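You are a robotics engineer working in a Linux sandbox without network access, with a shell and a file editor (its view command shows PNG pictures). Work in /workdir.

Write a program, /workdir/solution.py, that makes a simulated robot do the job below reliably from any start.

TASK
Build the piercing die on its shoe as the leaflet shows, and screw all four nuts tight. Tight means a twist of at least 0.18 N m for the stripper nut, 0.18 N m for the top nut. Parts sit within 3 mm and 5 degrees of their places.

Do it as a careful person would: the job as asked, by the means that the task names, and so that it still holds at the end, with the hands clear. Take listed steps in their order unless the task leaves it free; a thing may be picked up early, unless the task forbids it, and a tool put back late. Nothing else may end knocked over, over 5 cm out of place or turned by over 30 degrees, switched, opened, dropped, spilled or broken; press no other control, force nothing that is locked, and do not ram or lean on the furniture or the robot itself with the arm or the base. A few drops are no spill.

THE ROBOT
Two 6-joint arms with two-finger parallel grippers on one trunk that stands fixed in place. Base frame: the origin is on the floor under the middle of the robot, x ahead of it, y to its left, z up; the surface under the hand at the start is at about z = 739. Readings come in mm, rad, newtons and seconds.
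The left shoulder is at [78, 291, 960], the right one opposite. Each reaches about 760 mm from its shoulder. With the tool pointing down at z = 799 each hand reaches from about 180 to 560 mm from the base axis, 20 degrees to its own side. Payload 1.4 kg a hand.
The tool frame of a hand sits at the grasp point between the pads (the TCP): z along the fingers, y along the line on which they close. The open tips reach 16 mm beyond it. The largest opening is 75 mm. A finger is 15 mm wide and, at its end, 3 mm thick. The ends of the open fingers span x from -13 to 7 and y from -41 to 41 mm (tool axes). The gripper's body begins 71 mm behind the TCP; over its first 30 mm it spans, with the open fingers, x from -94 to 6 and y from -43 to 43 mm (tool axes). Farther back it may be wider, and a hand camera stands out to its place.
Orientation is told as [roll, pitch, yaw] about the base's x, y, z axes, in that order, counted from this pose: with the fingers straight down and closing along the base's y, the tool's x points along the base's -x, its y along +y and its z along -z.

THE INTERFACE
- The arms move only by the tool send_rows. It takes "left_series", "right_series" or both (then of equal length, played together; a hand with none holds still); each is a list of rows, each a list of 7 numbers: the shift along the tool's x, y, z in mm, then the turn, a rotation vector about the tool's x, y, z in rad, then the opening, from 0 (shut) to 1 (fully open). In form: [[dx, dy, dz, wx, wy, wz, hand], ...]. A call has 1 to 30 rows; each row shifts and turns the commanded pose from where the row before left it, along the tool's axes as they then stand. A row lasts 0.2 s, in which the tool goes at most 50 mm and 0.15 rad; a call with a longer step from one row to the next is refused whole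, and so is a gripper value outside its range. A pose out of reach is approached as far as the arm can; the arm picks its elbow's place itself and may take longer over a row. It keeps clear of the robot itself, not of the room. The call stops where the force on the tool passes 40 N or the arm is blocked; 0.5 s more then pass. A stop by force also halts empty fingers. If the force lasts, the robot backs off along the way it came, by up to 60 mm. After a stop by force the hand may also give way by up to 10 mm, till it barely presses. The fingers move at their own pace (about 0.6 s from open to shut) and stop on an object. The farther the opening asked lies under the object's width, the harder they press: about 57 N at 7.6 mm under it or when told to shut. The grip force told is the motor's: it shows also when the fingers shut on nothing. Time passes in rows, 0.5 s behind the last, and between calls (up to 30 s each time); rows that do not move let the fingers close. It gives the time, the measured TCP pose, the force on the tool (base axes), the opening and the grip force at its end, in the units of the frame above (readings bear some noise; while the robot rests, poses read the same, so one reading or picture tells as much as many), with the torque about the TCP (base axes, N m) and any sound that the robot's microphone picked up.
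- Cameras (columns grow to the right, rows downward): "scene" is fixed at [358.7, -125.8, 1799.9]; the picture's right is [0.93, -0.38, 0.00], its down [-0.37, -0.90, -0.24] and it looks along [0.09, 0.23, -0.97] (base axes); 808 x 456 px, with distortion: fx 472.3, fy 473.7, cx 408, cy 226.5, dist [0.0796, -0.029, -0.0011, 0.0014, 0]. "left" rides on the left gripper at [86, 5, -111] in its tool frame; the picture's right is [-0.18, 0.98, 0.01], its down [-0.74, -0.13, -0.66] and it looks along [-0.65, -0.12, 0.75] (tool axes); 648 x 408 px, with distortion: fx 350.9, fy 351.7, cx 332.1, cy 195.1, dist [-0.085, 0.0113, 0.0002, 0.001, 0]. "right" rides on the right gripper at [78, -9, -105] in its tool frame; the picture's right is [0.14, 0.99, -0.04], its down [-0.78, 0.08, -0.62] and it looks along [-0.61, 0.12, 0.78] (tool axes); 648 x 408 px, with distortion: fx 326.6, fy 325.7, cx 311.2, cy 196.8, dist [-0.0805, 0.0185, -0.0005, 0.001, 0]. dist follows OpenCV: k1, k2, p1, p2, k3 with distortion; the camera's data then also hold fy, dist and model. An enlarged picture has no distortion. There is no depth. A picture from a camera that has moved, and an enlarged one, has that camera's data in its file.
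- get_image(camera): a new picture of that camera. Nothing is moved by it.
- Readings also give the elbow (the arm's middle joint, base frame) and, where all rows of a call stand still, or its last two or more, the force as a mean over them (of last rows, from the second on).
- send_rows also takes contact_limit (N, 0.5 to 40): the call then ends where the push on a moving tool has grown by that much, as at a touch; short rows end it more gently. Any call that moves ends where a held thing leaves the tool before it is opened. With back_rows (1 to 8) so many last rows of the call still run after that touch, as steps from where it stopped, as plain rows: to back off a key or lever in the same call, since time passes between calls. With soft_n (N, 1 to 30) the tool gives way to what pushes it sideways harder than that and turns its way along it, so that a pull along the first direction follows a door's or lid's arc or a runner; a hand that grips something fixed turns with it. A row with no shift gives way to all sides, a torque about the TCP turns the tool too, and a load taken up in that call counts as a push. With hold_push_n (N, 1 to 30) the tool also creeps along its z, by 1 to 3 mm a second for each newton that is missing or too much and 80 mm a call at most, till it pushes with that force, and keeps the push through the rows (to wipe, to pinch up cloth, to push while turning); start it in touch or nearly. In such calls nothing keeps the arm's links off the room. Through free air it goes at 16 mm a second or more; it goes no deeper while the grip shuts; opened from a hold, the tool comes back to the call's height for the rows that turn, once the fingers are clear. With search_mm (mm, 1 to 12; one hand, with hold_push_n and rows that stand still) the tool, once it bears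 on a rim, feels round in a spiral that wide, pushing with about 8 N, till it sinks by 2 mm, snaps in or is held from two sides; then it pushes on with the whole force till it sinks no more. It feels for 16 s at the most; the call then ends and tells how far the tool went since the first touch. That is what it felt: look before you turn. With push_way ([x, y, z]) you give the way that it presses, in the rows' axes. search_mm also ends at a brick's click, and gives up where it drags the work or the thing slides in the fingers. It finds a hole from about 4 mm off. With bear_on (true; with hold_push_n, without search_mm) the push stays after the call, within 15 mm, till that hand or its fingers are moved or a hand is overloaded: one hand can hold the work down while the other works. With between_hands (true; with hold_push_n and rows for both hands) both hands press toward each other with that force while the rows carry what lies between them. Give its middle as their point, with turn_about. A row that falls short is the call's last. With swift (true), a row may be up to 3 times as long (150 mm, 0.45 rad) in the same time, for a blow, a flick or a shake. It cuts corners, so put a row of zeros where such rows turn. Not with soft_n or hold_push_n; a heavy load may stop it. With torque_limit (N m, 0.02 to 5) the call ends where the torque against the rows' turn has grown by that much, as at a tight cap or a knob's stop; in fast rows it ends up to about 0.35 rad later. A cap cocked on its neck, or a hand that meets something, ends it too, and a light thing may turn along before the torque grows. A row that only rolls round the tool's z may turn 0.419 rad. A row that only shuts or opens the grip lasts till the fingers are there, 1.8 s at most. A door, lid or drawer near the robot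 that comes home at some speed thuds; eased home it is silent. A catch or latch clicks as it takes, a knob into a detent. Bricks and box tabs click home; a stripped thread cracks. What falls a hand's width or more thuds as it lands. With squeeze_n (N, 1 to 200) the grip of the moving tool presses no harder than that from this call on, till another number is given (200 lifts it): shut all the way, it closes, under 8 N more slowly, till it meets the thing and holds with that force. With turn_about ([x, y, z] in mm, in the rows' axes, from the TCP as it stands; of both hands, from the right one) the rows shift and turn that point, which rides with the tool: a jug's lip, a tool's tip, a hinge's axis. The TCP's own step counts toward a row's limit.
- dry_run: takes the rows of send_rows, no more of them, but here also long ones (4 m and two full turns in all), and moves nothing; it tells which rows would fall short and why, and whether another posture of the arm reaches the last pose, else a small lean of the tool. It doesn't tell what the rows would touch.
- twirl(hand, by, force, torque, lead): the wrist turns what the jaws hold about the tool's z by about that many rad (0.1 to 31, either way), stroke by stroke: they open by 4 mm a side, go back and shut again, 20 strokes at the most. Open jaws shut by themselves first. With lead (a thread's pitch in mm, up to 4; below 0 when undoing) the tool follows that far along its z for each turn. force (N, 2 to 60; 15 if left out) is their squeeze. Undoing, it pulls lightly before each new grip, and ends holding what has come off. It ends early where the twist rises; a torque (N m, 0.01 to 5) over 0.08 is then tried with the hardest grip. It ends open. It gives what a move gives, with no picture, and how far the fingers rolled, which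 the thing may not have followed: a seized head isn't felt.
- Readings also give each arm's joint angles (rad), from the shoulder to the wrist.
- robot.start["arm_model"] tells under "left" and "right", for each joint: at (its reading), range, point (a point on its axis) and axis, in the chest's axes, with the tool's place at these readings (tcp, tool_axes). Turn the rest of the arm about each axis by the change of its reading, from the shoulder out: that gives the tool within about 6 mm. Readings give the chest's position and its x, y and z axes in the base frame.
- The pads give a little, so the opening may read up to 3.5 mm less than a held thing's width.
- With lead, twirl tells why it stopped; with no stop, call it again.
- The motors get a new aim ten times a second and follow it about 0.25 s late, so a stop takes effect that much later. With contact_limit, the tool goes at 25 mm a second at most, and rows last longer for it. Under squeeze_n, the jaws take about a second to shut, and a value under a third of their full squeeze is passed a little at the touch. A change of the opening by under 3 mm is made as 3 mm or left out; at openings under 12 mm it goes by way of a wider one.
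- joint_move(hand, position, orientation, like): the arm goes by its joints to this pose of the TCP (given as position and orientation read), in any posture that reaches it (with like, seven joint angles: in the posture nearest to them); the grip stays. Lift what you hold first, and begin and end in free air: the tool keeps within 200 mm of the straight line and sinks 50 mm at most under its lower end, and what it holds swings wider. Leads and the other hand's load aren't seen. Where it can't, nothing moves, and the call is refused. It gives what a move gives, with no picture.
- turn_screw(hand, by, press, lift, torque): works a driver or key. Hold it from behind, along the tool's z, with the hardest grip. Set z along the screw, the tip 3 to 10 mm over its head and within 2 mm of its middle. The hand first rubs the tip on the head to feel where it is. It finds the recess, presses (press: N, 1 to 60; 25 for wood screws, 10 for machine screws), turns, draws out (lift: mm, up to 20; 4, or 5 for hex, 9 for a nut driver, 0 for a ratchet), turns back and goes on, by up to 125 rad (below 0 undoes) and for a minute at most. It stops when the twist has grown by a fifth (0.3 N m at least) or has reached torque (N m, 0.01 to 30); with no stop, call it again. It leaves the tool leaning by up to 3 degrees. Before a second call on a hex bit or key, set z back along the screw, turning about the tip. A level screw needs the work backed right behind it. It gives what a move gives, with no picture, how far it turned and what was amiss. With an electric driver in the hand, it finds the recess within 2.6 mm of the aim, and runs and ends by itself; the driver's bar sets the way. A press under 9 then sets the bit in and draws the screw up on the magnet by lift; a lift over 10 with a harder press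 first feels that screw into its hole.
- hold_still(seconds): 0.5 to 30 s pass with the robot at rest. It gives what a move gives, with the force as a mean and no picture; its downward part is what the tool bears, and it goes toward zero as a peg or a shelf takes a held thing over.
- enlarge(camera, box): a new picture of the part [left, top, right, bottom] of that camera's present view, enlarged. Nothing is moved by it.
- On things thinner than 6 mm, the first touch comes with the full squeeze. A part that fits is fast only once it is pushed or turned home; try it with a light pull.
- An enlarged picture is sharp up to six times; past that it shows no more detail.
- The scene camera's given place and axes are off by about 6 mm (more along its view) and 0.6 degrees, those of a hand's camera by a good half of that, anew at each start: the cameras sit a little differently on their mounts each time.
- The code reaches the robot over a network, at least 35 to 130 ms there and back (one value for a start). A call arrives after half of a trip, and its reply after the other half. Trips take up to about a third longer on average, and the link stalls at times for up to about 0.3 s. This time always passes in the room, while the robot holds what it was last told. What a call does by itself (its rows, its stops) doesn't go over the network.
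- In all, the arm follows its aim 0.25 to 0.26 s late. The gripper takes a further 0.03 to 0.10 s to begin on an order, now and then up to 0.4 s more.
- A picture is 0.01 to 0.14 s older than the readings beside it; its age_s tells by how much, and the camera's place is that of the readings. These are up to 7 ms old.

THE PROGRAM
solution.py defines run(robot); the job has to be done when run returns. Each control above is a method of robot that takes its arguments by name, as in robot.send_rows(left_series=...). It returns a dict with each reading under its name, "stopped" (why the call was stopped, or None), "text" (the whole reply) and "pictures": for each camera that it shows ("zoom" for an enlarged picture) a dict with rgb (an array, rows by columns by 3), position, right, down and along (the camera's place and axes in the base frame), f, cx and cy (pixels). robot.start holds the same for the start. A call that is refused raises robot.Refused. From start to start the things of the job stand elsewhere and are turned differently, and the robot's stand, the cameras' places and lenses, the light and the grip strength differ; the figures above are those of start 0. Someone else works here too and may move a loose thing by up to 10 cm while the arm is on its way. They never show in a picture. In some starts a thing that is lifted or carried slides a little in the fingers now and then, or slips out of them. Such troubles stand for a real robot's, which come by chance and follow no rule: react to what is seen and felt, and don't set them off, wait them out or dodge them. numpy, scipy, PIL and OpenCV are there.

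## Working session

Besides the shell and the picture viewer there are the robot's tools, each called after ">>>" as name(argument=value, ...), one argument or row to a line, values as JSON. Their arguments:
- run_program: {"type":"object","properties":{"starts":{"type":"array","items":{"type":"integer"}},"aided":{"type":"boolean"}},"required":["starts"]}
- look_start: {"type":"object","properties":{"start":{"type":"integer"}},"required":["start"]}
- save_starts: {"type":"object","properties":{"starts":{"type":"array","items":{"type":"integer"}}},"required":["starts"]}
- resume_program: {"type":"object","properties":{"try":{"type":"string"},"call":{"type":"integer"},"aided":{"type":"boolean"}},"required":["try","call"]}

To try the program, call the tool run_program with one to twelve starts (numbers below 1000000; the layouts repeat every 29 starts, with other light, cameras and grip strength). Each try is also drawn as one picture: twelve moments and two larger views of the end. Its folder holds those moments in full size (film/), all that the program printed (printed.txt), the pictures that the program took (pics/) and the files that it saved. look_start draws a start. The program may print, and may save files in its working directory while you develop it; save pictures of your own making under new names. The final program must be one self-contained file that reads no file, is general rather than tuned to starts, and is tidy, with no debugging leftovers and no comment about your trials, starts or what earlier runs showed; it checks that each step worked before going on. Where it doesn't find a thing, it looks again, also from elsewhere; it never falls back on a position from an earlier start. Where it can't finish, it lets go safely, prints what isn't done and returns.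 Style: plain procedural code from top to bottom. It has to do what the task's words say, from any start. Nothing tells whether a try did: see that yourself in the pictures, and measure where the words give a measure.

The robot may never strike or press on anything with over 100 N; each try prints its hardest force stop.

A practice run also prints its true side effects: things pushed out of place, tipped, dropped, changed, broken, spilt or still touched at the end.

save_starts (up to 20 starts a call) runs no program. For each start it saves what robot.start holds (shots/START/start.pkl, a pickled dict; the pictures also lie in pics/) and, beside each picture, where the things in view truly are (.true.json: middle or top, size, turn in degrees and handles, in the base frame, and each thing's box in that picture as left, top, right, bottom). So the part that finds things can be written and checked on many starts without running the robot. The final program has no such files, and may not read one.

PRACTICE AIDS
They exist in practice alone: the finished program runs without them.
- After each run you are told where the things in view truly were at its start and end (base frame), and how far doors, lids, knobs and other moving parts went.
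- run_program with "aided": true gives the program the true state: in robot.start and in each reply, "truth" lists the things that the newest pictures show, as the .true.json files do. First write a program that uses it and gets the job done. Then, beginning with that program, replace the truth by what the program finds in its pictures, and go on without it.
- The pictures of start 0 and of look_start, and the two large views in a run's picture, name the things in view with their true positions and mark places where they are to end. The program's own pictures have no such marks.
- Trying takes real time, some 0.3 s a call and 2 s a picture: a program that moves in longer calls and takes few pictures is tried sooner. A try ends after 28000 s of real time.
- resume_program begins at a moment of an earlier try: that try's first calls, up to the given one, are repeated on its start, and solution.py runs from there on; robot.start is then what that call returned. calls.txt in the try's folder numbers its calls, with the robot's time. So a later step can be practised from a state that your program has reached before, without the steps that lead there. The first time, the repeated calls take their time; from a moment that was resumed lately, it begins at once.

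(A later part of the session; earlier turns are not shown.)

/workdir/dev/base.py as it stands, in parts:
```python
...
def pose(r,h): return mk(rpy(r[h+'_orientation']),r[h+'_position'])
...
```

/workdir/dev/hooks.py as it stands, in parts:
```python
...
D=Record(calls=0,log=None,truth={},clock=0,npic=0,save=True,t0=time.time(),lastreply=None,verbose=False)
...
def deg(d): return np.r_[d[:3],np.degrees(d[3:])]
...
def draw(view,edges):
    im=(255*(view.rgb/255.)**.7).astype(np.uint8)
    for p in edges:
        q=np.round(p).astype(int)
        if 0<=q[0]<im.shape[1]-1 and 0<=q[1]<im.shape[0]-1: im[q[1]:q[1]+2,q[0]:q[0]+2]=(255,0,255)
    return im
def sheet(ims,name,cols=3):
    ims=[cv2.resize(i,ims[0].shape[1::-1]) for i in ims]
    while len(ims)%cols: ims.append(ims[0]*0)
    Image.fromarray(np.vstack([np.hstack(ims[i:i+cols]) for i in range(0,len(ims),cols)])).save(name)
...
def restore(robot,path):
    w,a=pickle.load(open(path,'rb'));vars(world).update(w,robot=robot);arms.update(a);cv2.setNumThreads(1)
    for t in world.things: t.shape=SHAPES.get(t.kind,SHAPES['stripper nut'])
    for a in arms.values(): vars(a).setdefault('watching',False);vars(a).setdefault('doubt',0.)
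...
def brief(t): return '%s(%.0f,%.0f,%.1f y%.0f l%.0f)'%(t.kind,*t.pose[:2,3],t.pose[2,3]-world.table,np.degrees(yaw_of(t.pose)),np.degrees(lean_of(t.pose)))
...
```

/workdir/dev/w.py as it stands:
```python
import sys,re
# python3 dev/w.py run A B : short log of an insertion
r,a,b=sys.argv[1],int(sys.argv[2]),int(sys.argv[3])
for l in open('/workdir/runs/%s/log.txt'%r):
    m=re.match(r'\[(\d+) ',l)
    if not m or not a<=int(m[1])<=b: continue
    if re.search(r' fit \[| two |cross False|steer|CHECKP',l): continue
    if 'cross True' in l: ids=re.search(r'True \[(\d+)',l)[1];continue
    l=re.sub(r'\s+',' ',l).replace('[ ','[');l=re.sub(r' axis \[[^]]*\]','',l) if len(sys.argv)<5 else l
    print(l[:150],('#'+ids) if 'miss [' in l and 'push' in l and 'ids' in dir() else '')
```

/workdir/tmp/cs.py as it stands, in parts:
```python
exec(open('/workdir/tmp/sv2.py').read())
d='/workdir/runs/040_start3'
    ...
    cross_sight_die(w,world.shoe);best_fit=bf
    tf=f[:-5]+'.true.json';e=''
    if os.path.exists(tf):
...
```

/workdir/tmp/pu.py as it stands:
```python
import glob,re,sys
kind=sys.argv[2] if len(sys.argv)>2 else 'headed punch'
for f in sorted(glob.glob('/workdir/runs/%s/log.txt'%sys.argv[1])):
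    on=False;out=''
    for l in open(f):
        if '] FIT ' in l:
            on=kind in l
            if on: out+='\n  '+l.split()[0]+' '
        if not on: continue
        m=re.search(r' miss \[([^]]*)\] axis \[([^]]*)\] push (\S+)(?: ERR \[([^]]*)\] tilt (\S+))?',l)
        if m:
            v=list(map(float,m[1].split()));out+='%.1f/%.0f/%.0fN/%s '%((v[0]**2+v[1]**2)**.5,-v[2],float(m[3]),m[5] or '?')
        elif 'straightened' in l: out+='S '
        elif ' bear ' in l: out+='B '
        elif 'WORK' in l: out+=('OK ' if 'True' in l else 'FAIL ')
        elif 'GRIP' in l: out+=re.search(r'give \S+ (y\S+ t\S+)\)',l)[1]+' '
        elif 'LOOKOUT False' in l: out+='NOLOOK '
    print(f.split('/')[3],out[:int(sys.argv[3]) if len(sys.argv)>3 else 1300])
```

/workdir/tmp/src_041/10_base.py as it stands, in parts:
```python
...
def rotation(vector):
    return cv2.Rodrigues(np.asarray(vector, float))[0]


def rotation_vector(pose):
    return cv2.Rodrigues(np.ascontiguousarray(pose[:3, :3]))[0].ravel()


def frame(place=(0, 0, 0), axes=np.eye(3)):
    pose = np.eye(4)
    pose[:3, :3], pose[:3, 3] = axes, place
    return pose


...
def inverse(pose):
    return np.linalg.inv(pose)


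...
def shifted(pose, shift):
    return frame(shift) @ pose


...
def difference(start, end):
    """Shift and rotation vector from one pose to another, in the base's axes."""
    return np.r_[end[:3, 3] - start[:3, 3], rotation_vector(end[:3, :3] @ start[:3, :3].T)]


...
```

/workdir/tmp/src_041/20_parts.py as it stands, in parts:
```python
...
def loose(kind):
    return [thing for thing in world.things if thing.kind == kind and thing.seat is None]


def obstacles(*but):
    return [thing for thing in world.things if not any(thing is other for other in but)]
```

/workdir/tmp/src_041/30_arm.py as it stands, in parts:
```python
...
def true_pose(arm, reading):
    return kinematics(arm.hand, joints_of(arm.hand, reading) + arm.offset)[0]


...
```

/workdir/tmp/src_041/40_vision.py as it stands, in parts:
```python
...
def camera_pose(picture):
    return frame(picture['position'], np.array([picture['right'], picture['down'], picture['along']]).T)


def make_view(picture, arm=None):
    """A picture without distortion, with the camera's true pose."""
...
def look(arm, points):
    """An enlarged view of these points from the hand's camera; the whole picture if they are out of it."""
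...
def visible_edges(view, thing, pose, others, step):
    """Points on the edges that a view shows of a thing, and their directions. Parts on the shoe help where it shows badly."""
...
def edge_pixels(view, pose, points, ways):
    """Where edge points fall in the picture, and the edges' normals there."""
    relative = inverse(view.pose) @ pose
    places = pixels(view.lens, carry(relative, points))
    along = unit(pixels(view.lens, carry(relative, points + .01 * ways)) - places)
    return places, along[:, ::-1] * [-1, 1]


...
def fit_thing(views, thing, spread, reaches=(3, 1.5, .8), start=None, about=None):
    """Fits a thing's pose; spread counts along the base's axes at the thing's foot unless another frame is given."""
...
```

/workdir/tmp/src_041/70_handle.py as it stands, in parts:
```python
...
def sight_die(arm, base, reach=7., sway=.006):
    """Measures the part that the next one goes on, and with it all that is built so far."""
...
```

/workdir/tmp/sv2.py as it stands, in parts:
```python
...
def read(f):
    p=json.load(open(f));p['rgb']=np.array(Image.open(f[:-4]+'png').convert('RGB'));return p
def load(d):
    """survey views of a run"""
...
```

```bash
cd /workdir && cat src/50_calib.py
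```

```text
# ------------------------------------------------------------- calibration

JOINT_DOUBT = np.array([.025, .015, .02, .06, .03, .03])
MOUNT_DOUBT = np.array([3.5, 3.5, 3.5, .005, .005, .005])


def start_up(robot):
    cv2.setNumThreads(1)
    vars(world).update(robot=robot, scale=1., table=739., sightings=[], bench=np.full(16, 1e3), chance=np.random.default_rng(0), variety=0.)
    world.shoe = new_thing('shoe', frame([450, 0, world.table]))
    world.shoe.seat = frame()
    world.things = [world.shoe]
    for hand in HANDS:
        arms[hand] = Record(hand=hand, offset=np.zeros(6), mount_error=np.zeros(6), held=None, grip=FULL_OPENING, fingers=None, tare=0.,
                            greys=[np.ones(3)], watching=False, doubt=0.)
    take_readings(robot.start)
    for hand, arm in arms.items():
        picture = robot.start['pictures'][hand]
        view = make_view(picture)
        arm.command = arm.reading
        arm.aim, arm.lens, arm.distortion, arm.picture_size = arm.pose, view.lens, picture['dist'], view.rgb.shape[:2]
        arm.mount = arm.told_mount = inverse(arm.reading) @ view.pose


def other_arm(arm):
    return arms[HANDS[arm.hand == 'left']]


def bearing(arm, place):
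    return np.arctan2(*(place - SHOULDERS[arm.hand])[1::-1])


def viewpoint(arm, place, yaw, tilt, height):
    """The tool's pose, so high over a place, from which its camera sees the place clear of the fingers."""
    axes = tool_axes(yaw, tilt)
    window = np.array([40., 0., 16.])
    sight = axes @ (window - arm.mount[:3, 3])
    return frame(place - axes @ window + sight * (height + (axes @ window)[2]) / sight[2], axes)


def park(arm):
    side = np.sign(SHOULDERS[arm.hand][1])
    arm.grip = 0. if arm.held else FULL_OPENING
    goal = frame([270, 430 * side, world.table + 230], tool_axes(.5 * side, .15))
    if length(difference(arm.aim, goal)[:3]) > 30:
        travel(arm, goal)


def solve_calibration():
    """Fits both arms' joint offsets and camera mounts, the shoe's pose and the parts' size to all sightings of the shoe."""
    shoe = world.shoe
    doubt = np.r_[JOINT_DOUBT, MOUNT_DOUBT, JOINT_DOUBT, MOUNT_DOUBT, 30, 30, 10, .3, .05]
    for _ in range(6):
        values = np.concatenate([np.r_[arm.offset, arm.mount_error] for arm in arms.values()] + [[0, 0, world.table - 739, 0, world.scale - 1]])
        matrix, vector = np.diag(1 / doubt ** 2), -values / doubt ** 2
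        for hand, joints, seen in world.sightings:
            arm, first = arms[hand], 12 * HANDS.index(hand)
            tool, rates = kinematics(hand, joints + arm.offset)
            camera = tool @ arm.mount
            found = camera @ frame(seen[:3, 3] * world.scale, seen[:3, :3])
            jacobian = np.zeros((6, 29))
            jacobian[:, first:first + 6] = rates
            jacobian[:3, first:first + 6] += np.cross(rates[3:].T, found[:3, 3] - tool[:3, 3]).T
            jacobian[:3, first + 6:first + 9] = jacobian[3:, first + 9:first + 12] = tool[:3, :3]
            jacobian[:3, first + 9:first + 12] = np.cross(tool[:3, :3].T, found[:3, 3] - camera[:3, 3]).T
            jacobian[[0, 1, 2, 5], [24, 25, 26, 27]] = -1
            jacobian[:3, 28] = camera[:3, :3] @ seen[:3, 3]
            noise = np.array([.9, .9, .9, .005, .005, .004])
            miss = difference(found, shoe.pose) / noise
            jacobian /= noise[:, None]
            trust = 1 / max(1, length(miss) / 5)
            matrix += trust * jacobian.T @ jacobian
            vector += trust * jacobian.T @ miss
        for first, arm in zip((6, 18), arms.values()):
            if arm.fingers:
                lever = arm.mount[:3, :3] @ arm.fingers.place
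                jacobian = np.hstack([np.eye(3), np.cross(np.eye(3), lever).T])
                matrix[first:first + 6, first:first + 6] += jacobian.T @ arm.fingers.trust @ jacobian
                vector[first:first + 6] -= jacobian.T @ arm.fingers.trust @ (arm.mount[:3, 3] + lever)
        step = np.linalg.solve(matrix, vector)
        for first, arm in zip((0, 12), arms.values()):
            aim = motor_pose(arm, arm.aim)
            arm.offset = arm.offset + step[first:first + 6]
            arm.mount_error = arm.mount_error + step[first + 6:first + 12]
            arm.mount = stepped(arm.told_mount, arm.mount_error)
            arm.aim, arm.pose = true_pose(arm, aim), true_pose(arm, arm.reading)
        shoe.pose = stepped(shoe.pose, np.r_[step[24:27], 0, 0, step[27]])
        world.table, world.scale = shoe.pose[2, 3], world.scale + step[28]


def finger_edges(opening):
    """Points on the outline that the camera sees of the fingers, and its directions."""
    points, ways = [], []
    for side in (1, -1):
        back = [(FINGER_BACK, side * (opening / 2 + thick), z) for z, _, thick in FINGER[:4]]
        front = [(x, side * (opening / 2), z) for z, x, _ in FINGER[:4]]
        for line in (np.array(back), np.array(front)):
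            for start, end in zip(line, line[1:]):
                points += list(np.linspace(start, end, 14)[1:-1])
                ways += [unit(end - start)] * 12
    return np.array(points), np.array(ways)


def sight_fingers(arm, views):
    """Finds the fingers' outline in views with different backgrounds."""
    for view in views:
        view.pose = inverse(view.hands[0][0]) @ view.pose
    edges_in = lambda view, pose: finger_edges(view.hands[0][1])
    fits = [fit_edges(views, edges_in, frame([0, y, z]), [3, 3, 3, .002, .002, .002], (3, 1.5, .8), frame(), frame())
            for y in (-2, 2) for z in (-3, 3)]
    found = max(fits, key=lambda fit: fit.share)
    if found.share > .35:
        arm.fingers = Record(place=carry(inverse(arm.mount), found.pose[:3, 3]), trust=np.linalg.inv(20 * found.covariance[:3, :3] + .1 * np.eye(3)))
    return found


def sight_shoe(arm, first):
    """Measures the shoe from where the hand is and adds that to the calibration."""
    shoe = world.shoe
    view = look(arm, box_corners(shoe, 70 if first else 25))
    if first:
        start = search_picture(view, shoe, 80, np.linspace(-.16, .16, 9), (.9, .95, 1, 1.05, 1.1), 2.)
    else:
        start = search_picture(view, shoe, 25, (-.04, 0, .04), (.97, 1, 1.03), 1.5)
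    found = fit_thing([view], shoe, [40, 40, 40, .15, .15, .15], (6, 3, 1.5, .8), start)
    if found.share > .45 and found.count > 150:
        seen = inverse(arm.pose @ arm.mount) @ found.pose
        world.sightings.append((arm.hand, joints_of(arm.hand, arm.reading), frame(seen[:3, 3] / world.scale, seen[:3, :3])))
        solve_calibration()
        grey = np.median(colours_of(view, new_thing('shoe', found.pose)), 0) + 1
        arm.greys.append(grey / grey.mean())


def calibrate(arm):
    """Looks at the shoe from many sides, to learn where the hand and its camera truly are; tells whether that worked."""
    stations = [(0, .1, 190), (-.6, -.15, 150), (-1.2, .3, 140), (-1.7, -.1, 180), (-1.6, .15, 130), (-.7, .45, 150),
                (0, -.2, 130), (.1, .5, 130), (.7, .05, 200), (1.2, .4, 150), (1.7, .1, 130), (1.3, -.2, 160), (.5, .2, 130)]
    count = lambda: sum(hand == arm.hand for hand, _, _ in world.sightings)
    for turn, tilt, height in stations:
        middle = carry(world.shoe.pose, [0, 0, 22])
        goal = within_reach(arm, viewpoint(arm, middle, bearing(arm, middle) + turn, tilt, height))
        balls = body_points(arm)
        goal = within_reach(arm, shifted(goal, max(0, world.table + 138 - min(carry(goal, balls[:, :3])[:, 2] - balls[:, 3])) * UP))
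        if clearance(goal[None], balls, [])[0] > 20:
            with suppress(Unfinished):
                travel(arm, goal)
                sight_shoe(arm, count() < 2)
    views = []
    away = np.sign(420 - arm.pose[0, 3])
    for opening, shift in ((FULL_OPENING, 0), (45, 30), (FULL_OPENING, 30)):
        arm.grip = opening
        glide(arm, within_reach(arm, shifted(arm.aim, [away * shift, 0, 0])), rest=4)
        views.append(look(arm, carry(arm.pose, finger_edges(opening + 10)[0] + [0, 0, 6])))
    sight_fingers(arm, views)
    solve_calibration()
    park(arm)
    return count() > 5
```

```bash
cd /workdir && python3 tmp/pu.py '041_start3[234]' 'guide pillar' 900; python3 tmp/pu.py '041_start43' 'top nut' 1500;python3 tmp/pu.py '041_start37' 'stripper nut' 900; python3 tmp/pu.py '041_start33' 'punch plate' 900; python3 dev/w.py 041_start33 800 812;  python3 dev/w.py 041_start34 650 668; python3 dev/w.py 041_start46 238 262
```

```text
041_start32 
  [609 y-95 t30 1.5/20/0N/1 0.5/19/13N/1 0.6/18/12N/1 0.7/18/11N/1 0.4/18/11N/1 1.3/18/11N/1 0.8/18/11N/1 0.6/18/8N/1 1.8/18/11N/1 0.4/18/13N/1 2.1/18/8N/1 0.7/18/14N/1 1.4/19/11N/1 3.5/18/10N/0 3.6/18/8N/0 3.0/10/1N/1 B 2.6/1/10N/1 OK 
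  [689 y-65 t35 4.1/20/0N/1 0.2/10/0N/1 B 0.7/-1/12N/1 OK 
041_start33 
  [535 y-81 t20 1.7/29/0N/1 0.6/9/-0N/1 B 0.4/7/14N/1 OK 
  [563 y-81 t20 1.9/23/0N/3 0.2/14/12N/4 B 0.2/14/12N/4 1.7/15/11N/4 B 1.6/14/11N/4 2.6/16/9N/4 2.6/16/12N/4 0.7/17/10N/5 0.8/18/12N/5 0.4/18/13N/6 0.5/18/10N/6 0.4/18/10N/6 0.4/18/8N/6 4.5/22/20N/6 0.4/16/8N/6 0.3/17/7N/6 2.5/22/19N/6 0.3/15/9N/5 B 1.0/15/15N/5 2.6/16/9N/5 B 2.4/15/14N/5 3.0/16/11N/5 B 3.0/16/11N/5 3.3/16/11N/5 1.1/18/9N/6 0.3/18/13N/5 FAIL 1.0/22/0N/5 3.8/19/16N/4 3.2/19/12N/3 0.3/13/1N/2 B 0.3/8/16N/2 OK 
041_start34 
  [572 y-63 t20 1.5/22/0N/2 2.1/18/11N/2 0.9/7/1N/1 B 1.2/2/12N/1 OK 
  [606 y-74 t25 2.6/29/0N/2 2.9/19/20N/0 0.8/17/16N/0 0.9/18/14N/1 0.8/18/8N/1 0.4/18/12N/1 0.4/17/13N/1 0.3/17/7N/2 0.3/17/10N/2 4.2/9/0N/2 B 3.9/8/19N/2 OK 
  [661 y-63 t10 
  [672 y-83 t5 2.2/22/0N/2 0.4/11/6N/2 B 0.3/11/18N/2 OK 
041_start43 
  [1043 y67 t25 1.8/12/0N/2 1.0/11/6N/2 1.0/9/11N/1 OK 10.4/5/-2N/2 1.4/22/0N/1 1.7/10/12N/1 3.8/8/7N/1 2.8/8/5N/1 1.2/7/4N/0 2.4/5/10N/1 2.6/9/4N/0 6.4/21/5N/0 5.4/20/10N/0 3.9/19/5N/1 3.5/19/8N/1 3.3/18/5N/1 3.9/17/5N/1 3.2/17/9N/1 3.7/17/4N/2 3.1/12/5N/3 1.1/11/6N/3 1.2/10/7N/3 1.5/9/9N/3 1.8/8/7N/3 0.8/8/7N/3 OK 10.4/-7/-2N/3 2.2/16/0N/3 1.7/1/-1N/3 0.9/-1/-1N/4 0.4/-7/2N/5 0.2/-7/4N/5 1.8/-6/0N/5 2.9/-6/1N/6 1.3/-6/2N/3 0.6/-6/3N/4 1.8/-2/-0N/4 0.7/-4/-0N/5 0.3/-6/1N/4 0.9/-5/-0N/5 2.4/-7/1N/6 1.6/-7/1N/7 1.8/-6/-1N/7 1.7/-3/-0N/6 5.1/-5/-1N/5 4.3/6/0N/2 3.1/-2/0N/3 0.4/0/5N/3 FAIL 11.4/10/0N/5 11.0/3/-0N/5 FAIL 10.3/2/0N/4 7.2/5/0N/3 7.8/-3/0N/4 1.1/2/2N/3 2.9/0/1N/3 6.7/-2/3N/2 10.8/-4/3N/2 FAIL 
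  [1291 y68 t25 3.8/8/0N/0 3.6/8/3N/1 0.4/10/4N/0 1.4/6/4N/0 0.5/7/4N/1 OK 1.0/7/-3N/0 
  [1501 y-50 t35 y76 t15 0.6/14/0N/? 0.3/8/8N/? OK 0.4/8/-0N/? 
041_start37 
  [300 y65 t0 0.4/15/0N/2 1.1/6/3N/0 OK 0.9/6/1N/0 
  [429 y74 t15 2.9/11/0N/0 2.2/6/1N/0 2.0/6/4N/0 1.7/6/4N/0 2.4/7/8N/1 2.4/7/7N/0 2.6/6/8N/0 1.7/7/6N/0 1.3/7/7N/1 1.8/7/9N/0 1.6/7/8N/0 1.5/6/5N/0 1.4/7/8N/0 1.2/6/6N/0 OK 1.5/5/-3N/? 
041_start33 
  [776 y-80 t15 2.0/34/0N/0 0.8/14/-0N/1 B 0.5/1/11N/0 OK 
  [811 y-80 t10 1.6/36/0N/1 0.8/16/-0N/0 B 1.0/0/12N/0 OK 
[801 1150] bear 3 10 11.25 over floor -0.36  
[803 1150] miss [0.1 0.5 -1. 0.1 0.2 -0.2] push 11.25 ERR [-1.2 -0.5 0.5] tilt 0  
[803 1150] WORK True 12  
[803 1150] inserted  
[807 1159] travel right (270,-430,956 y-29 t9) miss [0. 0.6 -1. 0.2 0.2 0.2]  
[808 1162] travel left (416,69,884 y-30 t15) miss [0.7 -0. 0. -0.2 -0.2 -0.1]  
[810 1162] height 2.84 548 ERR [-0.8 0.5 2.3] tilt 0  
[811 1162] height 2.76 549 ERR [-0.8 0.5 2.2] tilt 0  
[811 1162] RAISE inspect Unfinished the punch plate does not go home at inspect 410  
[811 1162] FIT punch plate 0  
[811 1162] GRIP punch plate(430,51,66.7 y100 l2) left cost 3.46 take (430,53,812 y-80 t12) give (429,51,810 y-80 t10)  
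[812 1166] travel left (430,53,875 y-80 t12) miss [-0.1 0.3 -0.6 -0. 0. -0.1]  
[651 969] miss [1. -4.1 -9.2 -3.2 -0.5 -0.4] push 0.37 ERR [0.1 0.7 0.6] tilt 2  
[652 971] bear 1 10 18.73 over floor 6.19  
[654 971] miss [0.8 -3.8 -8.1 -2.9 -0.6 -0.8] push 18.73 ERR [0.4 -0.3 0.6] tilt 2  
[654 971] WORK True 34  
[654 971] inserted  
[658 980] travel left (463,164,888 y-20 t15) miss [0.6 -0.7 0.2 -0.2 -0.3 0.1]  
[660 980] height 2.94 343 ERR [-1.3 0.5 3.4] tilt 0  
[661 980] height 2.96 344 ERR [-1.2 0.5 3.4] tilt 0  
[661 980] RAISE inspect Unfinished the guide pillar does not go home at inspect 410  
[661 980] FIT guide pillar -66  
[661 980] GRIP guide pillar(467,177,5.0 y-13 l2) left cost 1.59 take (465,178,813 y-93 t10) give (466,178,810 y-63 t10)  
[662 984] travel left (465,178,885 y-93 t10) miss [0.5 -0.4 -0. -0. -0.3 0.1]  
[665 986] RAISE grip_part Missing guide pillar at locate 65  
[666 986] TRUTH guide pillar [([477.0, 176.0, 796.0], 0), ([511.0, 56.0, 796.0], 0)]  
[666 986] SEEK guide pillar guide pillar(467,177,5.0 y-13 l2)  
[667 990] travel left (439,184,911 y-0 t5) miss [-0.1 -0.1 -0.5 0.2 0.1 -0.1]  
[668 990] cand guide pillar (539,254,27.4 y59 l93) w46 s1.000 (467,180,8.7 y-2 l1) w29 s1.000 (635,68,57.0 y-86 l88) w28 s1.000 (468,180,-0.0 y-2 l1)  
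[668 990] lying ['guide pillar(467,180,8.7 y-2 l1)', 'guide pillar(465,180,19.3 y0 l0)', 'guide pillar(471,71,27.8 y106 l93)'] 348  
[240 426] bear 3 10 12.06 over floor -0.97  
[242 426] miss [-0.4 -1.3 -0.8 -0.7 -0.1 -1.1] push 12.06 ERR [-1.2 -22.9 3.5] tilt 0  
[242 426] WORK True 16  
[242 426] inserted  
[250 440] ! send_rows stopped in row 3 (right hand): the force on the tool passed its limit at 40 N (the readings are from after the stop); the comman 
[254 446] bear 8 28 28.23 over floor -8.29  
[256 450] pressed 12  
[258 454] travel right (565,-11,803 y20 t30) miss [-0.8 0.8 -3.4 -0.3 0.2 0.1]  
[260 454] RAISE height_on_axis Missing die button at height_on_axis 392  
[261 454] RAISE height_on_axis Missing die button at height_on_axis 392  
[262 454] TRUTH die button [([567.0, 4.0, 755.0], 0), ([565.0, -20.0, 755.0], 1)]  
[262 454] SEEK die button die button(571,-8,12.9 y86 l0)  
```

```bash
cd /workdir && python3 dev/w.py 041_start46 205 252 | cut -c1-140; grep -E "^\[(24[0-9]|25[0-9]) " runs/041_start46/log.txt | grep fit | cut -c1-120; sed -n '240,256p' runs/041_start46/calls.txt | cut -c1-200; python3 dev/w.py 041_start43 1058 1085 ax| cut -c1-170; grep -E "^\[10(6[5-9]|7[0-2]) " runs/041_start43/log.txt | grep fit | cut -c1-120
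```

```text
[205 381] pressed 8  
[207 386] travel left (566,16,804 y-50 t30) miss [0.2 -0.4 2.7 0.1 -0. 0.1]  
[209 386] height -0.18 54 ERR [-0.1 0.2 -0. ] tilt 0  
[209 386] DONE die button 12 wall 651  
[209 386] FIT die button -12  
[209 386] GRIP die button(535,-126,0.0 y0 l0) right cost 6.62 take (530,-124,747 y-20 t30) give (565,-13,762 y66 t30)  
[210 391] travel left (270,430,951 y29 t9) miss [-1.6 0.5 0.2 0.1 -0.3 0.1]  
[211 396] travel right (530,-124,782 y-20 t30) miss [0.1 0.7 0.4 0.2 0.2 0.1]  
[221 404] gripped 19.0 of 19.93 die button(539,-128,-4.7 y0 l0)  
[224 411] travel right (565,-13,784 y66 t30) miss [-1.2 -1.6 -0.2 -0.3 0.4 -0.7]  
[229 413] miss [2.6 -2.6 -5.6 -0. 0.1 -1.1] push 0.0 ERR [-4.3 -21.4 8.1] tilt 0  
[233 417] miss [-6.3 -2.8 -5.5 -0.1 0.9 -1. ] push 5.1 ERR [4.5 -21.3 8. ] tilt 0  
[237 421] miss [-0.3 -1.1 -2.4 0.2 -0. -1.2] push 5.17 ERR [-1.4 -22.9 5. ] tilt 0  
[240 426] bear 3 10 12.06 over floor -0.97  
[242 426] miss [-0.4 -1.3 -0.8 -0.7 -0.1 -1.1] push 12.06 ERR [-1.2 -22.9 3.5] tilt 0  
[242 426] WORK True 16  
[242 426] inserted  
[250 440] ! send_rows stopped in row 3 (right hand): the force on the tool passed its limit at 40 N (the readings are from after the stop); 
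[241 426]    fit [71] shoe share 0.51 269 d [-0.58  0.55 -1.79  0.04  0.47  0.09]
[242 426]    fit [72] die button share 0.84 32 d [ 0.16  0.1   0.2   0.2  -0.03 -0.  ]
[259 454]    fit [73] shoe share 0.55 383 d [ 4.32  2.32  2.    0.19 -0.33 -0.1 ]
[259 454]    fit [74] shoe share 0.21 397 d [-1.34 -1.85  6.21 -0.69  1.45 -1.34]
[259 454]    fit [75] shoe share 0.56 383 d [ 4.31  2.32  2.    0.19 -0.32 -0.1 ]
240 426.1 s send_rows
241 426.2 s enlarge
242 426.4 s enlarge
243 428.2 s send_rows
244 429.6 s send_rows
245 431.4 s send_rows
246 432.8 s send_rows
247 434.9 s send_rows
248 436.7 s send_rows
249 438.5 s send_rows
250 439.6 s send_rows
251 441.7 s send_rows
252 443.6 s send_rows
253 445.0 s send_rows
254 446.4 s send_rows
255 448.4 s send_rows
256 449.9 s send_rows
[1060 1492] miss [0. -1.8 -12. -1.1 -0.1 -0.6] axis [0.6 -0.2 -13. ] push 0.0 ERR [-1.8 -5.5 3.2] tilt 2  
[1063 1494] miss [-0.4 -0.9 -10.6 -0.8 -0.3 -0.7] axis [-0.1 0. -11.2] push 5.73 ERR [-1.4 -6.3 2.8] tilt 2  
[1066 1496] miss [0.3 -1. -9.4 -0.7 0.2 -0.6] axis [0.6 -0.2 -9.9] push 11.11 ERR [-1.2 -4.3 1.6] tilt 1  
[1066 1496] WORK True 9  
[1066 1496] inserted  
[1070 1502] miss [-8.3 -6.2 -5.4 -3.1 0.1 91.3] axis [-5. -7.5 -7.4] push -2.17 ERR [1.4 -1.2 -0.4] tilt 2  
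[1073 1508] travel right (508,-16,875 y68 t26) miss [-0.5 -0.2 -3.1 -0.2 0. -0.4]  
[1078 1510] miss [-1.1 0.9 -22.3 -0.4 0.3 -0.2] axis [-1.3 0.5 -22.1] push 0.0 ERR [-0.8 -3.8 3.4] tilt 1  
[1081 1512] miss [-1.2 -1.2 -9.5 -0.6 -0.2 -0. ] axis [-0.7 0.2 -10.4] push 12.45 ERR [-0.6 -1.9 1.6] tilt 1  
[1084 1514] miss [-2. -3.2 -8.5 -0.8 0.5 -0.1] axis [-0.8 0. -10.5] push 7.37 ERR [0.1 -1. 0.7] tilt 1  
[1065 1496]    fit [699] punch plate share 0.73 82 d [-0.33 -0.43  0.32 -0.11  0.12  0.07]
[1066 1496]    fit [700] top nut share 0.81 85 d [ 0.33  0.86 -0.34  0.61 -0.37 -0.  ]
[1069 1502]    fit [701] punch plate share 0.67 198 d [-1.69 -4.69  4.47 -0.45 -0.71 -0.08]
[1070 1502]    fit [702] top nut share 0.84 84 d [ 0.09 -0.12 -0.06 -0.05  0.27  0.  ]
[1072 1504]    fit [703] top nut share 0.9 85 d [ 0.42 -0.06 -0.21 -0.05  0.29  0.  ]
```

```bash
cd /workdir && python3 dev/w.py 041_start35 993 1000 | cut -c1-200; grep -h -B1 "DONE headed" runs/041*/log.txt | grep height | cut -c1-100; grep -h "^\[\(1254\|660\) .*!" runs/041_start{37,43}/log.txt | cut -c1-250;  python3 dev/sh.py 3 041_start46 71 72 73 c260 c261 c262; grep -n "def move_die" -A14 src/55_survey.py; grep -n "def view_over" -A22 src/55_survey.py; grep -n "def find_die" -A22 src/55_survey.py;  grep -n "def match_die" -A22 src/55_survey.py
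```

```text
[993 1380] height 0.52 699 ERR [0.6 -0. 0.2] tilt 0  
[993 1380] DONE top nut 36 wall 4154  
[993 1380] FIT top nut -36  
[993 1380] GRIP top nut(241,171,0.0 y0 l0) right cost 4.74 take (244,169,753 y150 t25) give (448,-31,846 y107 t25)  
[994 1385] travel left (270,430,962 y29 t9) miss [-1.8 -1. 0.1 -0. -0.2 0.2]  
[996 1393] travel right (244,169,791 y150 t25) miss [-0.8 0.3 2. -0.1 0.1 -0.8]  
[998 1394] ! send_rows None {'right hand out of reach, approached as far as the arm can': "row 3 (row 3: the arm would meet the robot's body; short by 
[999 1395] ! send_rows None {'right hand out of reach, approached as far as the arm can': "row 1 (row 1: the arm would meet the robot's body; short by 
[1000 1395] ! send_rows None {'right hand out of reach, approached as far as the arm can': "row 1 (row 1: the arm would meet the robot's body; short b 
[1026 1376]    height 1.85 720 ERR [-0.3 -0.5  1. ] tilt 1
[1077 1436]    height 1.37 774 ERR [ 0.  -0.3  0.6] tilt 1
[889 1271]    height 1.49 647 ERR [-0.   0.1  0.1] tilt 2
[1034 1422]    height 1.46 842 ERR [ 0.5 -0.5  0.1] tilt 1
[869 1267]    height 0.98 583 ERR [ 0.2 -0.4 -0.1] tilt 0
[967 1364]    height 1.09 697 ERR [-0.5 -0.   0. ] tilt 1
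[787 1102]    height 1.46 570 ERR [-0.1  0.5  0.4] tilt 1
[845 1166]    height 1.47 630 ERR [-0.1  0.7  0.4] tilt 1
[881 1329]    height 1.3 557 ERR [-0.2 -0.4  0.1] tilt 1
[943 1401]    height 1.2 623 ERR [-0.5  0.5 -0. ] tilt 1
[870 1242]    height 0.92 645 ERR [ 0.1 -0.6 -0.6] tilt 0
[913 1330]    height 1.34 553 ERR [ 0.4 -0.   0.2] tilt 1
[1011 1436]    height 1.41 664 ERR [ 0.  -0.2  0.2] tilt 1
[777 1091]    height 1.36 502 ERR [0.9 0.2 0.5] tilt 1
[874 1179]    height 1.24 616 ERR [ 0.1 -0.   0.3] tilt 0
[1254 1897]   ! send_rows None {'left hand out of reach, approached as far as the arm can': "row 1 (row 1: the arm can't take that pose from this posture; short by 0.0 mm and 0.052 rad)"}
[660 999]   ! send_rows None {'right hand out of reach, approached as far as the arm can': "row 1 (row 1: the arm can't take that pose from this posture; short by 0.0 mm and 0.052 rad)"}
182:def move_die(base, pose):
183-    shoe = pose @ inverse(base.seat)
184-    for thing in fitted():
185-        thing.pose = shoe @ thing.seat
186-
187-
188-def match_die(view, base):
189-    """Seeks the die in a view by the part that the next one goes on; tells whether it is there."""
190-    start, fits = base.pose, []
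191-    for error in (-.06, 0, .06):
192-        for pose in match_face(view, base.shape, 0, start[2, 3] + error * (view.pose[2, 3] - start[2, 3]), 3):
193-            move_die(base, upright(pose[:3, 3], yaw_of(start) + wrapped(yaw_of(pose) - yaw_of(start), np.pi)))
194-            fits.append(fit_thing([view], base, [20, 20, 20, .05, .05, .06], (8, 4, 2, 1)))
195-    best = max((fit for fit in fits if fit.count > 100), key=lambda fit: (fit.share - .5) * fit.count, default=None)
196-    seen = best is not None and best.share > .56
154:def view_over(place, height=165., tilt=0., arm=None, turn=0.):
155-    """Takes a hand to where its camera sees a place, with about that tilt and turned by about that much either way."""
156-    arm = arm or min(arms.values(), key=lambda arm: length(place - SHOULDERS[arm.hand]))
157-    poses = np.array([upright(place, yaw) for yaw in YAWS])[:, None] @ [viewpoint(arm, np.zeros(3), 0, tilt, height) for tilt in TILTS]
158-    ahead = .5 * bearing(arm, place) if place[0] > 330 else -1.3 * np.sign(SHOULDERS[arm.hand][1])
159-    turns = abs(wrapped(YAWS - (yaw_of(arm.pose) if turn else ahead)))
160-    costs = pose_costs(arm, poses, 0, 0, obstacles(arm.held)) + 8 * (turns[:, None] - turn) ** 2 + 15 * (TILTS - tilt) ** 2
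161-    park(other_arm(arm))
162-    if np.isinf(costs).all():
163-        goal = viewpoint(arm, place, bearing(arm, place), .8, height + 40)
164-    else:
165-        goal = poses[np.unravel_index(costs.argmin(), costs.shape)]
166-    arm.grip = 0.
167-    travel(arm, goal)
168-    return arm
169-
170-
171-def bench_places(shift):
172-    xs = np.arange(260, 600, 100) + shift
173-    return [np.array([x, y + shift, world.table]) for row, y in enumerate(range(-400, 401, 160)) for x in xs[::(-1) ** row]]
174-
175-
176-def places_round(place):
201:def find_die(base, arm=None):
202-    for place in places_round(base.pose[:3, 3]):
203-        with suppress(Unfinished):
204-            if match_die(whole_view(view_over(place, 200, arm=arm)), base):
205-                return
206-    raise Unfinished('the %s is not to be seen' % base.kind)
207-
208-
209-def shoe_in_scene():
210-    """Seeks the shoe with the scene camera; tells whether it shows."""
211-    scene = make_view(world.robot.start['pictures']['scene'])
212-    places = pixels(scene.lens, carry(inverse(scene.pose), [(x, y, world.table) for x in (200, 680) for y in (-280, 300)]))
213-    box = np.clip(np.r_[places.min(0), places.max(0)], 0, scene.rgb.shape[1::-1] * 2).astype(int)
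214-    return match_die(make_view(world.robot.enlarge(camera='scene', box=box.tolist())['pictures']['zoom']), world.shoe)
215-
216-
217-def get_bearings():
218-    """Finds the shoe and calibrates both arms on it, anew if it has been moved meanwhile."""
219-    for attempt in range(3):
220-        for arm in arms.values():
221-            park(arm)
222-        if attempt == 2 or not shoe_in_scene():
223-            find_die(world.shoe)
188:def match_die(view, base):
189-    """Seeks the die in a view by the part that the next one goes on; tells whether it is there."""
190-    start, fits = base.pose, []
191-    for error in (-.06, 0, .06):
192-        for pose in match_face(view, base.shape, 0, start[2, 3] + error * (view.pose[2, 3] - start[2, 3]), 3):
193-            move_die(base, upright(pose[:3, 3], yaw_of(start) + wrapped(yaw_of(pose) - yaw_of(start), np.pi)))
194-            fits.append(fit_thing([view], base, [20, 20, 20, .05, .05, .06], (8, 4, 2, 1)))
195-    best = max((fit for fit in fits if fit.count > 100), key=lambda fit: (fit.share - .5) * fit.count, default=None)
196-    seen = best is not None and best.share > .56
197-    move_die(base, level(at_height(best.pose, view, start[2, 3])) if seen else start)
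198-    return seen
199-
200-
201-def find_die(base, arm=None):
202-    for place in places_round(base.pose[:3, 3]):
203-        with suppress(Unfinished):
204-            if match_die(whole_view(view_over(place, 200, arm=arm)), base):
205-                return
206-    raise Unfinished('the %s is not to be seen' % base.kind)
207-
208-
209-def shoe_in_scene():
210-    """Seeks the shoe with the scene camera; tells whether it shows."""
```

View /workdir/tmp/a.png

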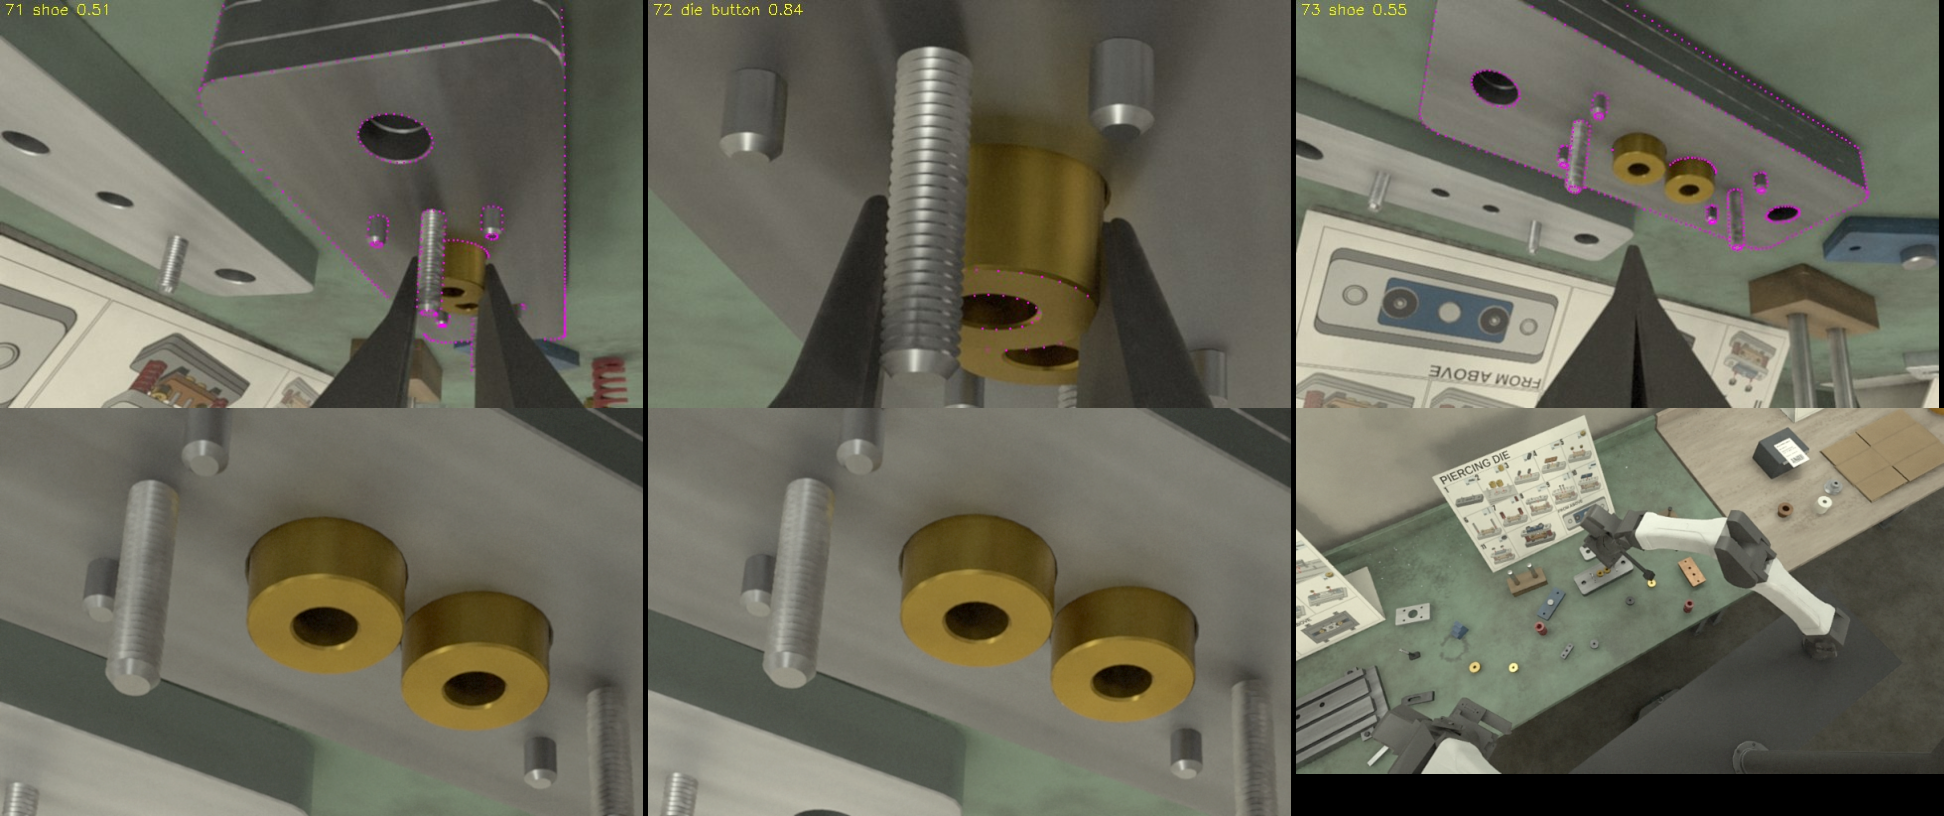

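```bash
cd /workdir && cat tmp/sv2.py | head -30; cat > tmp/rp.py <<'EOF'
exec(open('/workdir/tmp/sv2.py').read())
def replay(run,call,hand,opening):
    """sets the arm to where it was at that picture and makes look() give that picture"""
    f=[g for g in glob.glob('/workdir/runs/%s/pics/%03d_*.json'%(run,call)) if 'true' not in g][0]
    p=read(f);a=arms[hand]
    a.reading=camera_pose(p)@inverse(a.told_mount);a.reading[:3,:3]=rotation(rotation_vector(a.reading))
    a.pose=a.aim=true_pose(a,a.reading);a.opening=opening
    if a.held: a.held.pose=a.pose@a.hold
    a.pic=p
    globals()['look']=lambda arm,pts:make_view(arm.pic,arm)
    tf=f[:-5]+'.true.json'
    if os.path.exists(tf):
        D.truth=json.load(open(tf));D.truth=D.truth.get('things') if isinstance(D.truth,dict) else D.truth
    return a
EOF
cat > tmp/t1.py <<'EOF'
exec(open('/workdir/tmp/rp.py').read())
restore(None,'/workdir/runs/041_start46/state_1.pkl')
a=replay('041_start46',259,'right',0);b=min(loose('die button'),key=lambda t:t.pose[1,3])
seat=frame(np.array([-12,0,14])*world.scale);b.pose=world.shoe.pose@seat
print(sight_die(a,world.shoe,12),brief(world.shoe));p0=a.pose
a=replay('041_start46',260,'right',0);print(deg(difference(p0,a.pose)))
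b.pose=world.shoe.pose@seat;v=look(a,0)
for rise in (0,3,6,9):
    f=fit_thing([v],b,[.1,.1,30,.01,.01,.1],(2,1.2,.8),shifted(b.pose,rise*UP));print(f.share,f.count,(inverse(b.pose)@f.pose)[:3,3])
p,w=visible_edges(v,b,b.pose,obstacles(b),1.);sheet([draw(v,edge_pixels(v,b.pose,p,w)[0])],'/workdir/tmp/a.png',1)
EOF
python3 tmp/t1.py
```

```text
SRC='/workdir/src'
exec(open('/workdir/dev/hooks.py').read())
import json,re
D.quiet=1;log=lambda *a:None;D.save=False
def pics_of(d):
    F=sorted((f for f in glob.glob(d+'/pics/*[a-z].json') if 'true' not in f),key=lambda f:int(os.path.basename(f).split('_')[0]))[3:]
    C=[int(l.split()[0]) for l in open(d+'/calls.txt') if l.split()[0].isdigit() and l.split()[3] in('enlarge','get_image')]
    return dict(zip(C,F))
def read(f):
    p=json.load(open(f));p['rgb']=np.array(Image.open(f[:-4]+'png').convert('RGB'));return p
def load(d):
    """survey views of a run"""
    if os.path.exists(d+'/survey.pkl'):
        restore(None,d+'/state_cal.pkl');V=pickle.load(open(d+'/survey.pkl','rb'))['views']
        for v in V: v.hand=min(HANDS,key=lambda h:abs(arms[h].lens-v.lens).sum())
    else:
        restore(None,d+'/state_survey.pkl');V=[]
        last=int(re.findall(r'CHECKPOINT survey call (\d+)',open(d+'/log.txt').read())[0])
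        for c,f in pics_of(d).items():
            h=f.split('_')[-1][:-5]
            if c<=last and h in HANDS:
                p=read(f);a=arms[h];cp=camera_pose(p);cp[:3,:3]=rotation(rotation_vector(cp));a.reading=cp@inverse(a.told_mount);a.pose=true_pose(a,a.reading);a.opening=0
                if not hasattr(a,'greys'): a.greys=[np.ones(3)]
                V.append(make_view(p,a));V[-1].hand=h
    for t in world.things: t.shape=SHAPES.get(t.kind,t.shape)
    for h in HANDS:
        if len(getattr(arms[h],'greys',[]))>1: continue
        G=[colours_of(v,world.shoe) for v in V if v.hand==h];G=[np.median(g,0) for g in G if g is not None and len(g)>100];g=np.median([g/g.mean() for g in G],0)
        for v in V:
            if v.hand==h: v.grey=gTraceback (most recent call last):
  File "/workdir/tmp/t1.py", line 2, in <module>
    restore(None,'/workdir/runs/041_start46/state_1.pkl')
    ~~~~~~~^^^^^^^^^^^^^^^^^^^^^^^^^^^^^^^^^^^^^^^^^^^^^^
  File "<string>", line 64, in restore
FileNotFoundError: [Errno 2] No such file or directory: '/workdir/runs/041_start46/state_1.pkl'
```

```bash
cd /workdir && sed -i "s|    f=\[g for g in glob.*|    f=pics_of('/workdir/runs/'+run)[call]|" tmp/rp.py && sed -i 's/state_1/state_2/' tmp/t1.py && python3 tmp/t1.py
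```

```text
True shoe(572,5,-1.1 y86 l0)
[ 0.35  0.1  -0.13  0.01 -0.03 -0.01]
0.18352284827603296 78 [-0.01  0.    1.01]
0.24016297425213753 80 [ 0.01 -0.    1.73]
0.22011110087009267 86 [ 0.04 -0.03  6.86]
0.16581860094879505 103 [-0.01 -0.06  7.93]
```

View /workdir/tmp/a.png

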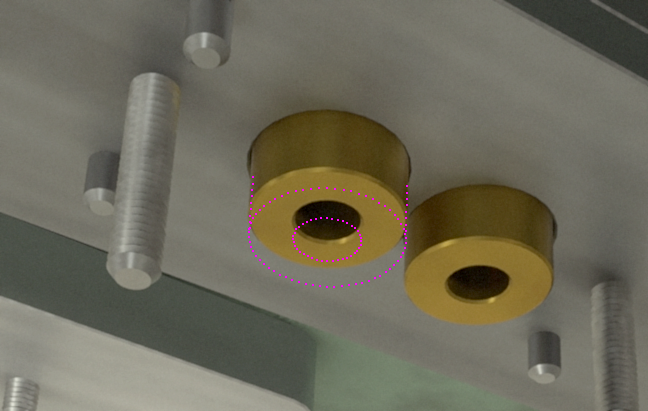

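```bash
cd /workdir && grep -E "^\[(99[89]|10[01][0-9]|102[0-2]) " runs/041_start35/log.txt | grep -v " fit " | sed 's/.*as far as the arm can//' | cut -c1-140; grep -E "travel right" runs/041_start35/log.txt | tail -3; grep -E "^\[(125[0-9]) " runs/041_start37/log.txt | grep -v " fit " | cut -c1-140;  grep -E "^\[(65[7-9]|66[0-4]) " runs/041_start43/log.txt | grep -v " fit " | cut -c1-140; grep -h -A3 "out of reach" runs/03[2-9]*/log.txt | grep -E "travel|out of" | sed 's/.*as far as the arm can//' | cut -c1-150 | head -40
```

```text
': "row 3 (row 3: the arm would meet the robot's body; short by 4.0 mm and 0.0 rad)"}
': "row 1 (row 1: the arm would meet the robot's body; short by 7.0 mm and 0.017 rad)"}
': "row 1 (row 1: the arm would meet the robot's body; short by 7.0 mm and 0.017 rad)"}
[1000 1395]    steer 3 [-1.1 -0.9  7.3  0.3 -0.1  0.5]
': "row 1 (row 1: the arm would meet the robot's body; short by 7.0 mm and 0.017 rad)"}
': "row 1 (row 1: the arm would meet the robot's body; short by 9.0 mm and 0.017 rad)"}
': "row 1 (row 1: the arm would meet the robot's body; short by 9.0 mm and 0.017 rad)"}
[1004 1398]    steer 3 [-0.7  0.1 19.8  0.3 -0.1  0.5]
': "row 1 (row 1: the arm would meet the robot's body; short by 7.0 mm and 0.017 rad)"}
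': "row 1 (row 1: the arm would meet the robot's body; short by 9.0 mm and 0.017 rad)"}
': "row 1 (row 1: the arm would meet the robot's body; short by 9.0 mm and 0.017 rad)"}
': "row 1 (row 1: the arm would meet the robot's body; short by 9.0 mm and 0.017 rad)"}
': "row 1 (row 1: the arm would meet the robot's body; short by 9.0 mm and 0.017 rad)"}
': "row 1 (row 1: the arm would meet the robot's body; short by 9.0 mm and 0.017 rad)"}
': "row 1 (row 1: the arm would meet the robot's body; short by 9.0 mm and 0.017 rad)"}
': "row 1 (row 1: the arm would meet the robot's body; short by 9.0 mm and 0.017 rad)"}
[1013 1404]    steer 8 [-0.6 -0.1 19.9  0.3 -0.1  0.5]
[1015 1406] RAISE grip_part Unfinished the fingers do not get round the top nut at grip_part 83
[1015 1406] FIT top nut -36
[1015 1406] GRIP top nut(247,172,3.1 y-0 l0) right cost 4.94 take (247,170,756 y90 t15) give (448,-29,846 y107 t15)
[1016 1410]    travel right (247,170,794 y90 t15) miss [ 2.  -0.2 -1.1  0.3 -0.2  1.4]
[1018 1411]    steer 1 [-0.6  1.6  0.8 -0.1 -0.1 -1. ]
[1020 1413]    steer 1 [ 0.4 -0.2 -0.5  0.2  0.2 -0.1]
[1044 1443]    travel right (447,-29,878 y150 t10) miss [ 1.5  0.7 -0.9  0.1 -0.2 -0.3]
[1115 1569]    travel right (444,-20,893 y-20 t20) miss [ 0.8  2.  -1.7  0.4  0.2  0.5]
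[1118 1574]    travel right (270,-430,962 y-29 t9) miss [ 3.1 -1.1 -1.5  0.1 -0.2  0.3]
[1250 1890]    height 0.07 747 
[1251 1891]    steer 1 [-1.2 -1.8 -0.2 -0.5  0.2  0.2]
[1254 1897]   ! send_rows None {'left hand out of reach, approached as far as the arm can': "row 1 (row 1: the arm can't take that pose from
[1254 1897]   stroke 0.55 60 twist 0.540 F [ 3.16 -2.5   0.96]
[1255 1898]   tight
[1256 1901]    travel left (471,27,908 y-80 t25) miss [-0.3  1.1  0.2  0.1  0.1 -0.3]
[1258 1901]    height 0.44 751 
[1258 1901] DONE top nut -36 wall 6166
[1258 1901] CHECKPOINT 18 call 1258
[1259 1906]    travel left (270,430,974 y29 t9) miss [ 3.1  3.4  2.1  0.   0.2 -0. ]
[1259 1906] end cpu 119.57 wall 6168.69 MB 179
[657 993]    height 0.1 270 ERR [-0.3 -0.   0.2] tilt 0
[657 993]    steer 0 [ 0.8  1.9 -0.8 -0.2 -0.  -1.1]
[660 999]   ! send_rows None {'right hand out of reach, approached as far as the arm can': "row 1 (row 1: the arm can't take that pose from 
[660 999]   stroke 0.55 60 twist 0.470 F [-1.2  -0.57 -0.75]
[661 1000]   tight
[662 1003]    travel right (490,-66,843 y-30 t20) miss [-0.4  2.9 -1.3 -0.   0.1 -0.3]
[664 1003]    height -0.1 274 ERR [-0.2  0.   0. ] tilt 0
[664 1003] DONE stripper nut -36 wall 3280
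[664 1003] CHECKPOINT 8 call 664
[664 1003] FIT guide pillar 66
[664 1003] GRIP guide pillar(639,179,7.7 y110 l0) left cost 2.67 take (633,180,804 y-10 t35) give (514,24,801 y-82 t35)
```

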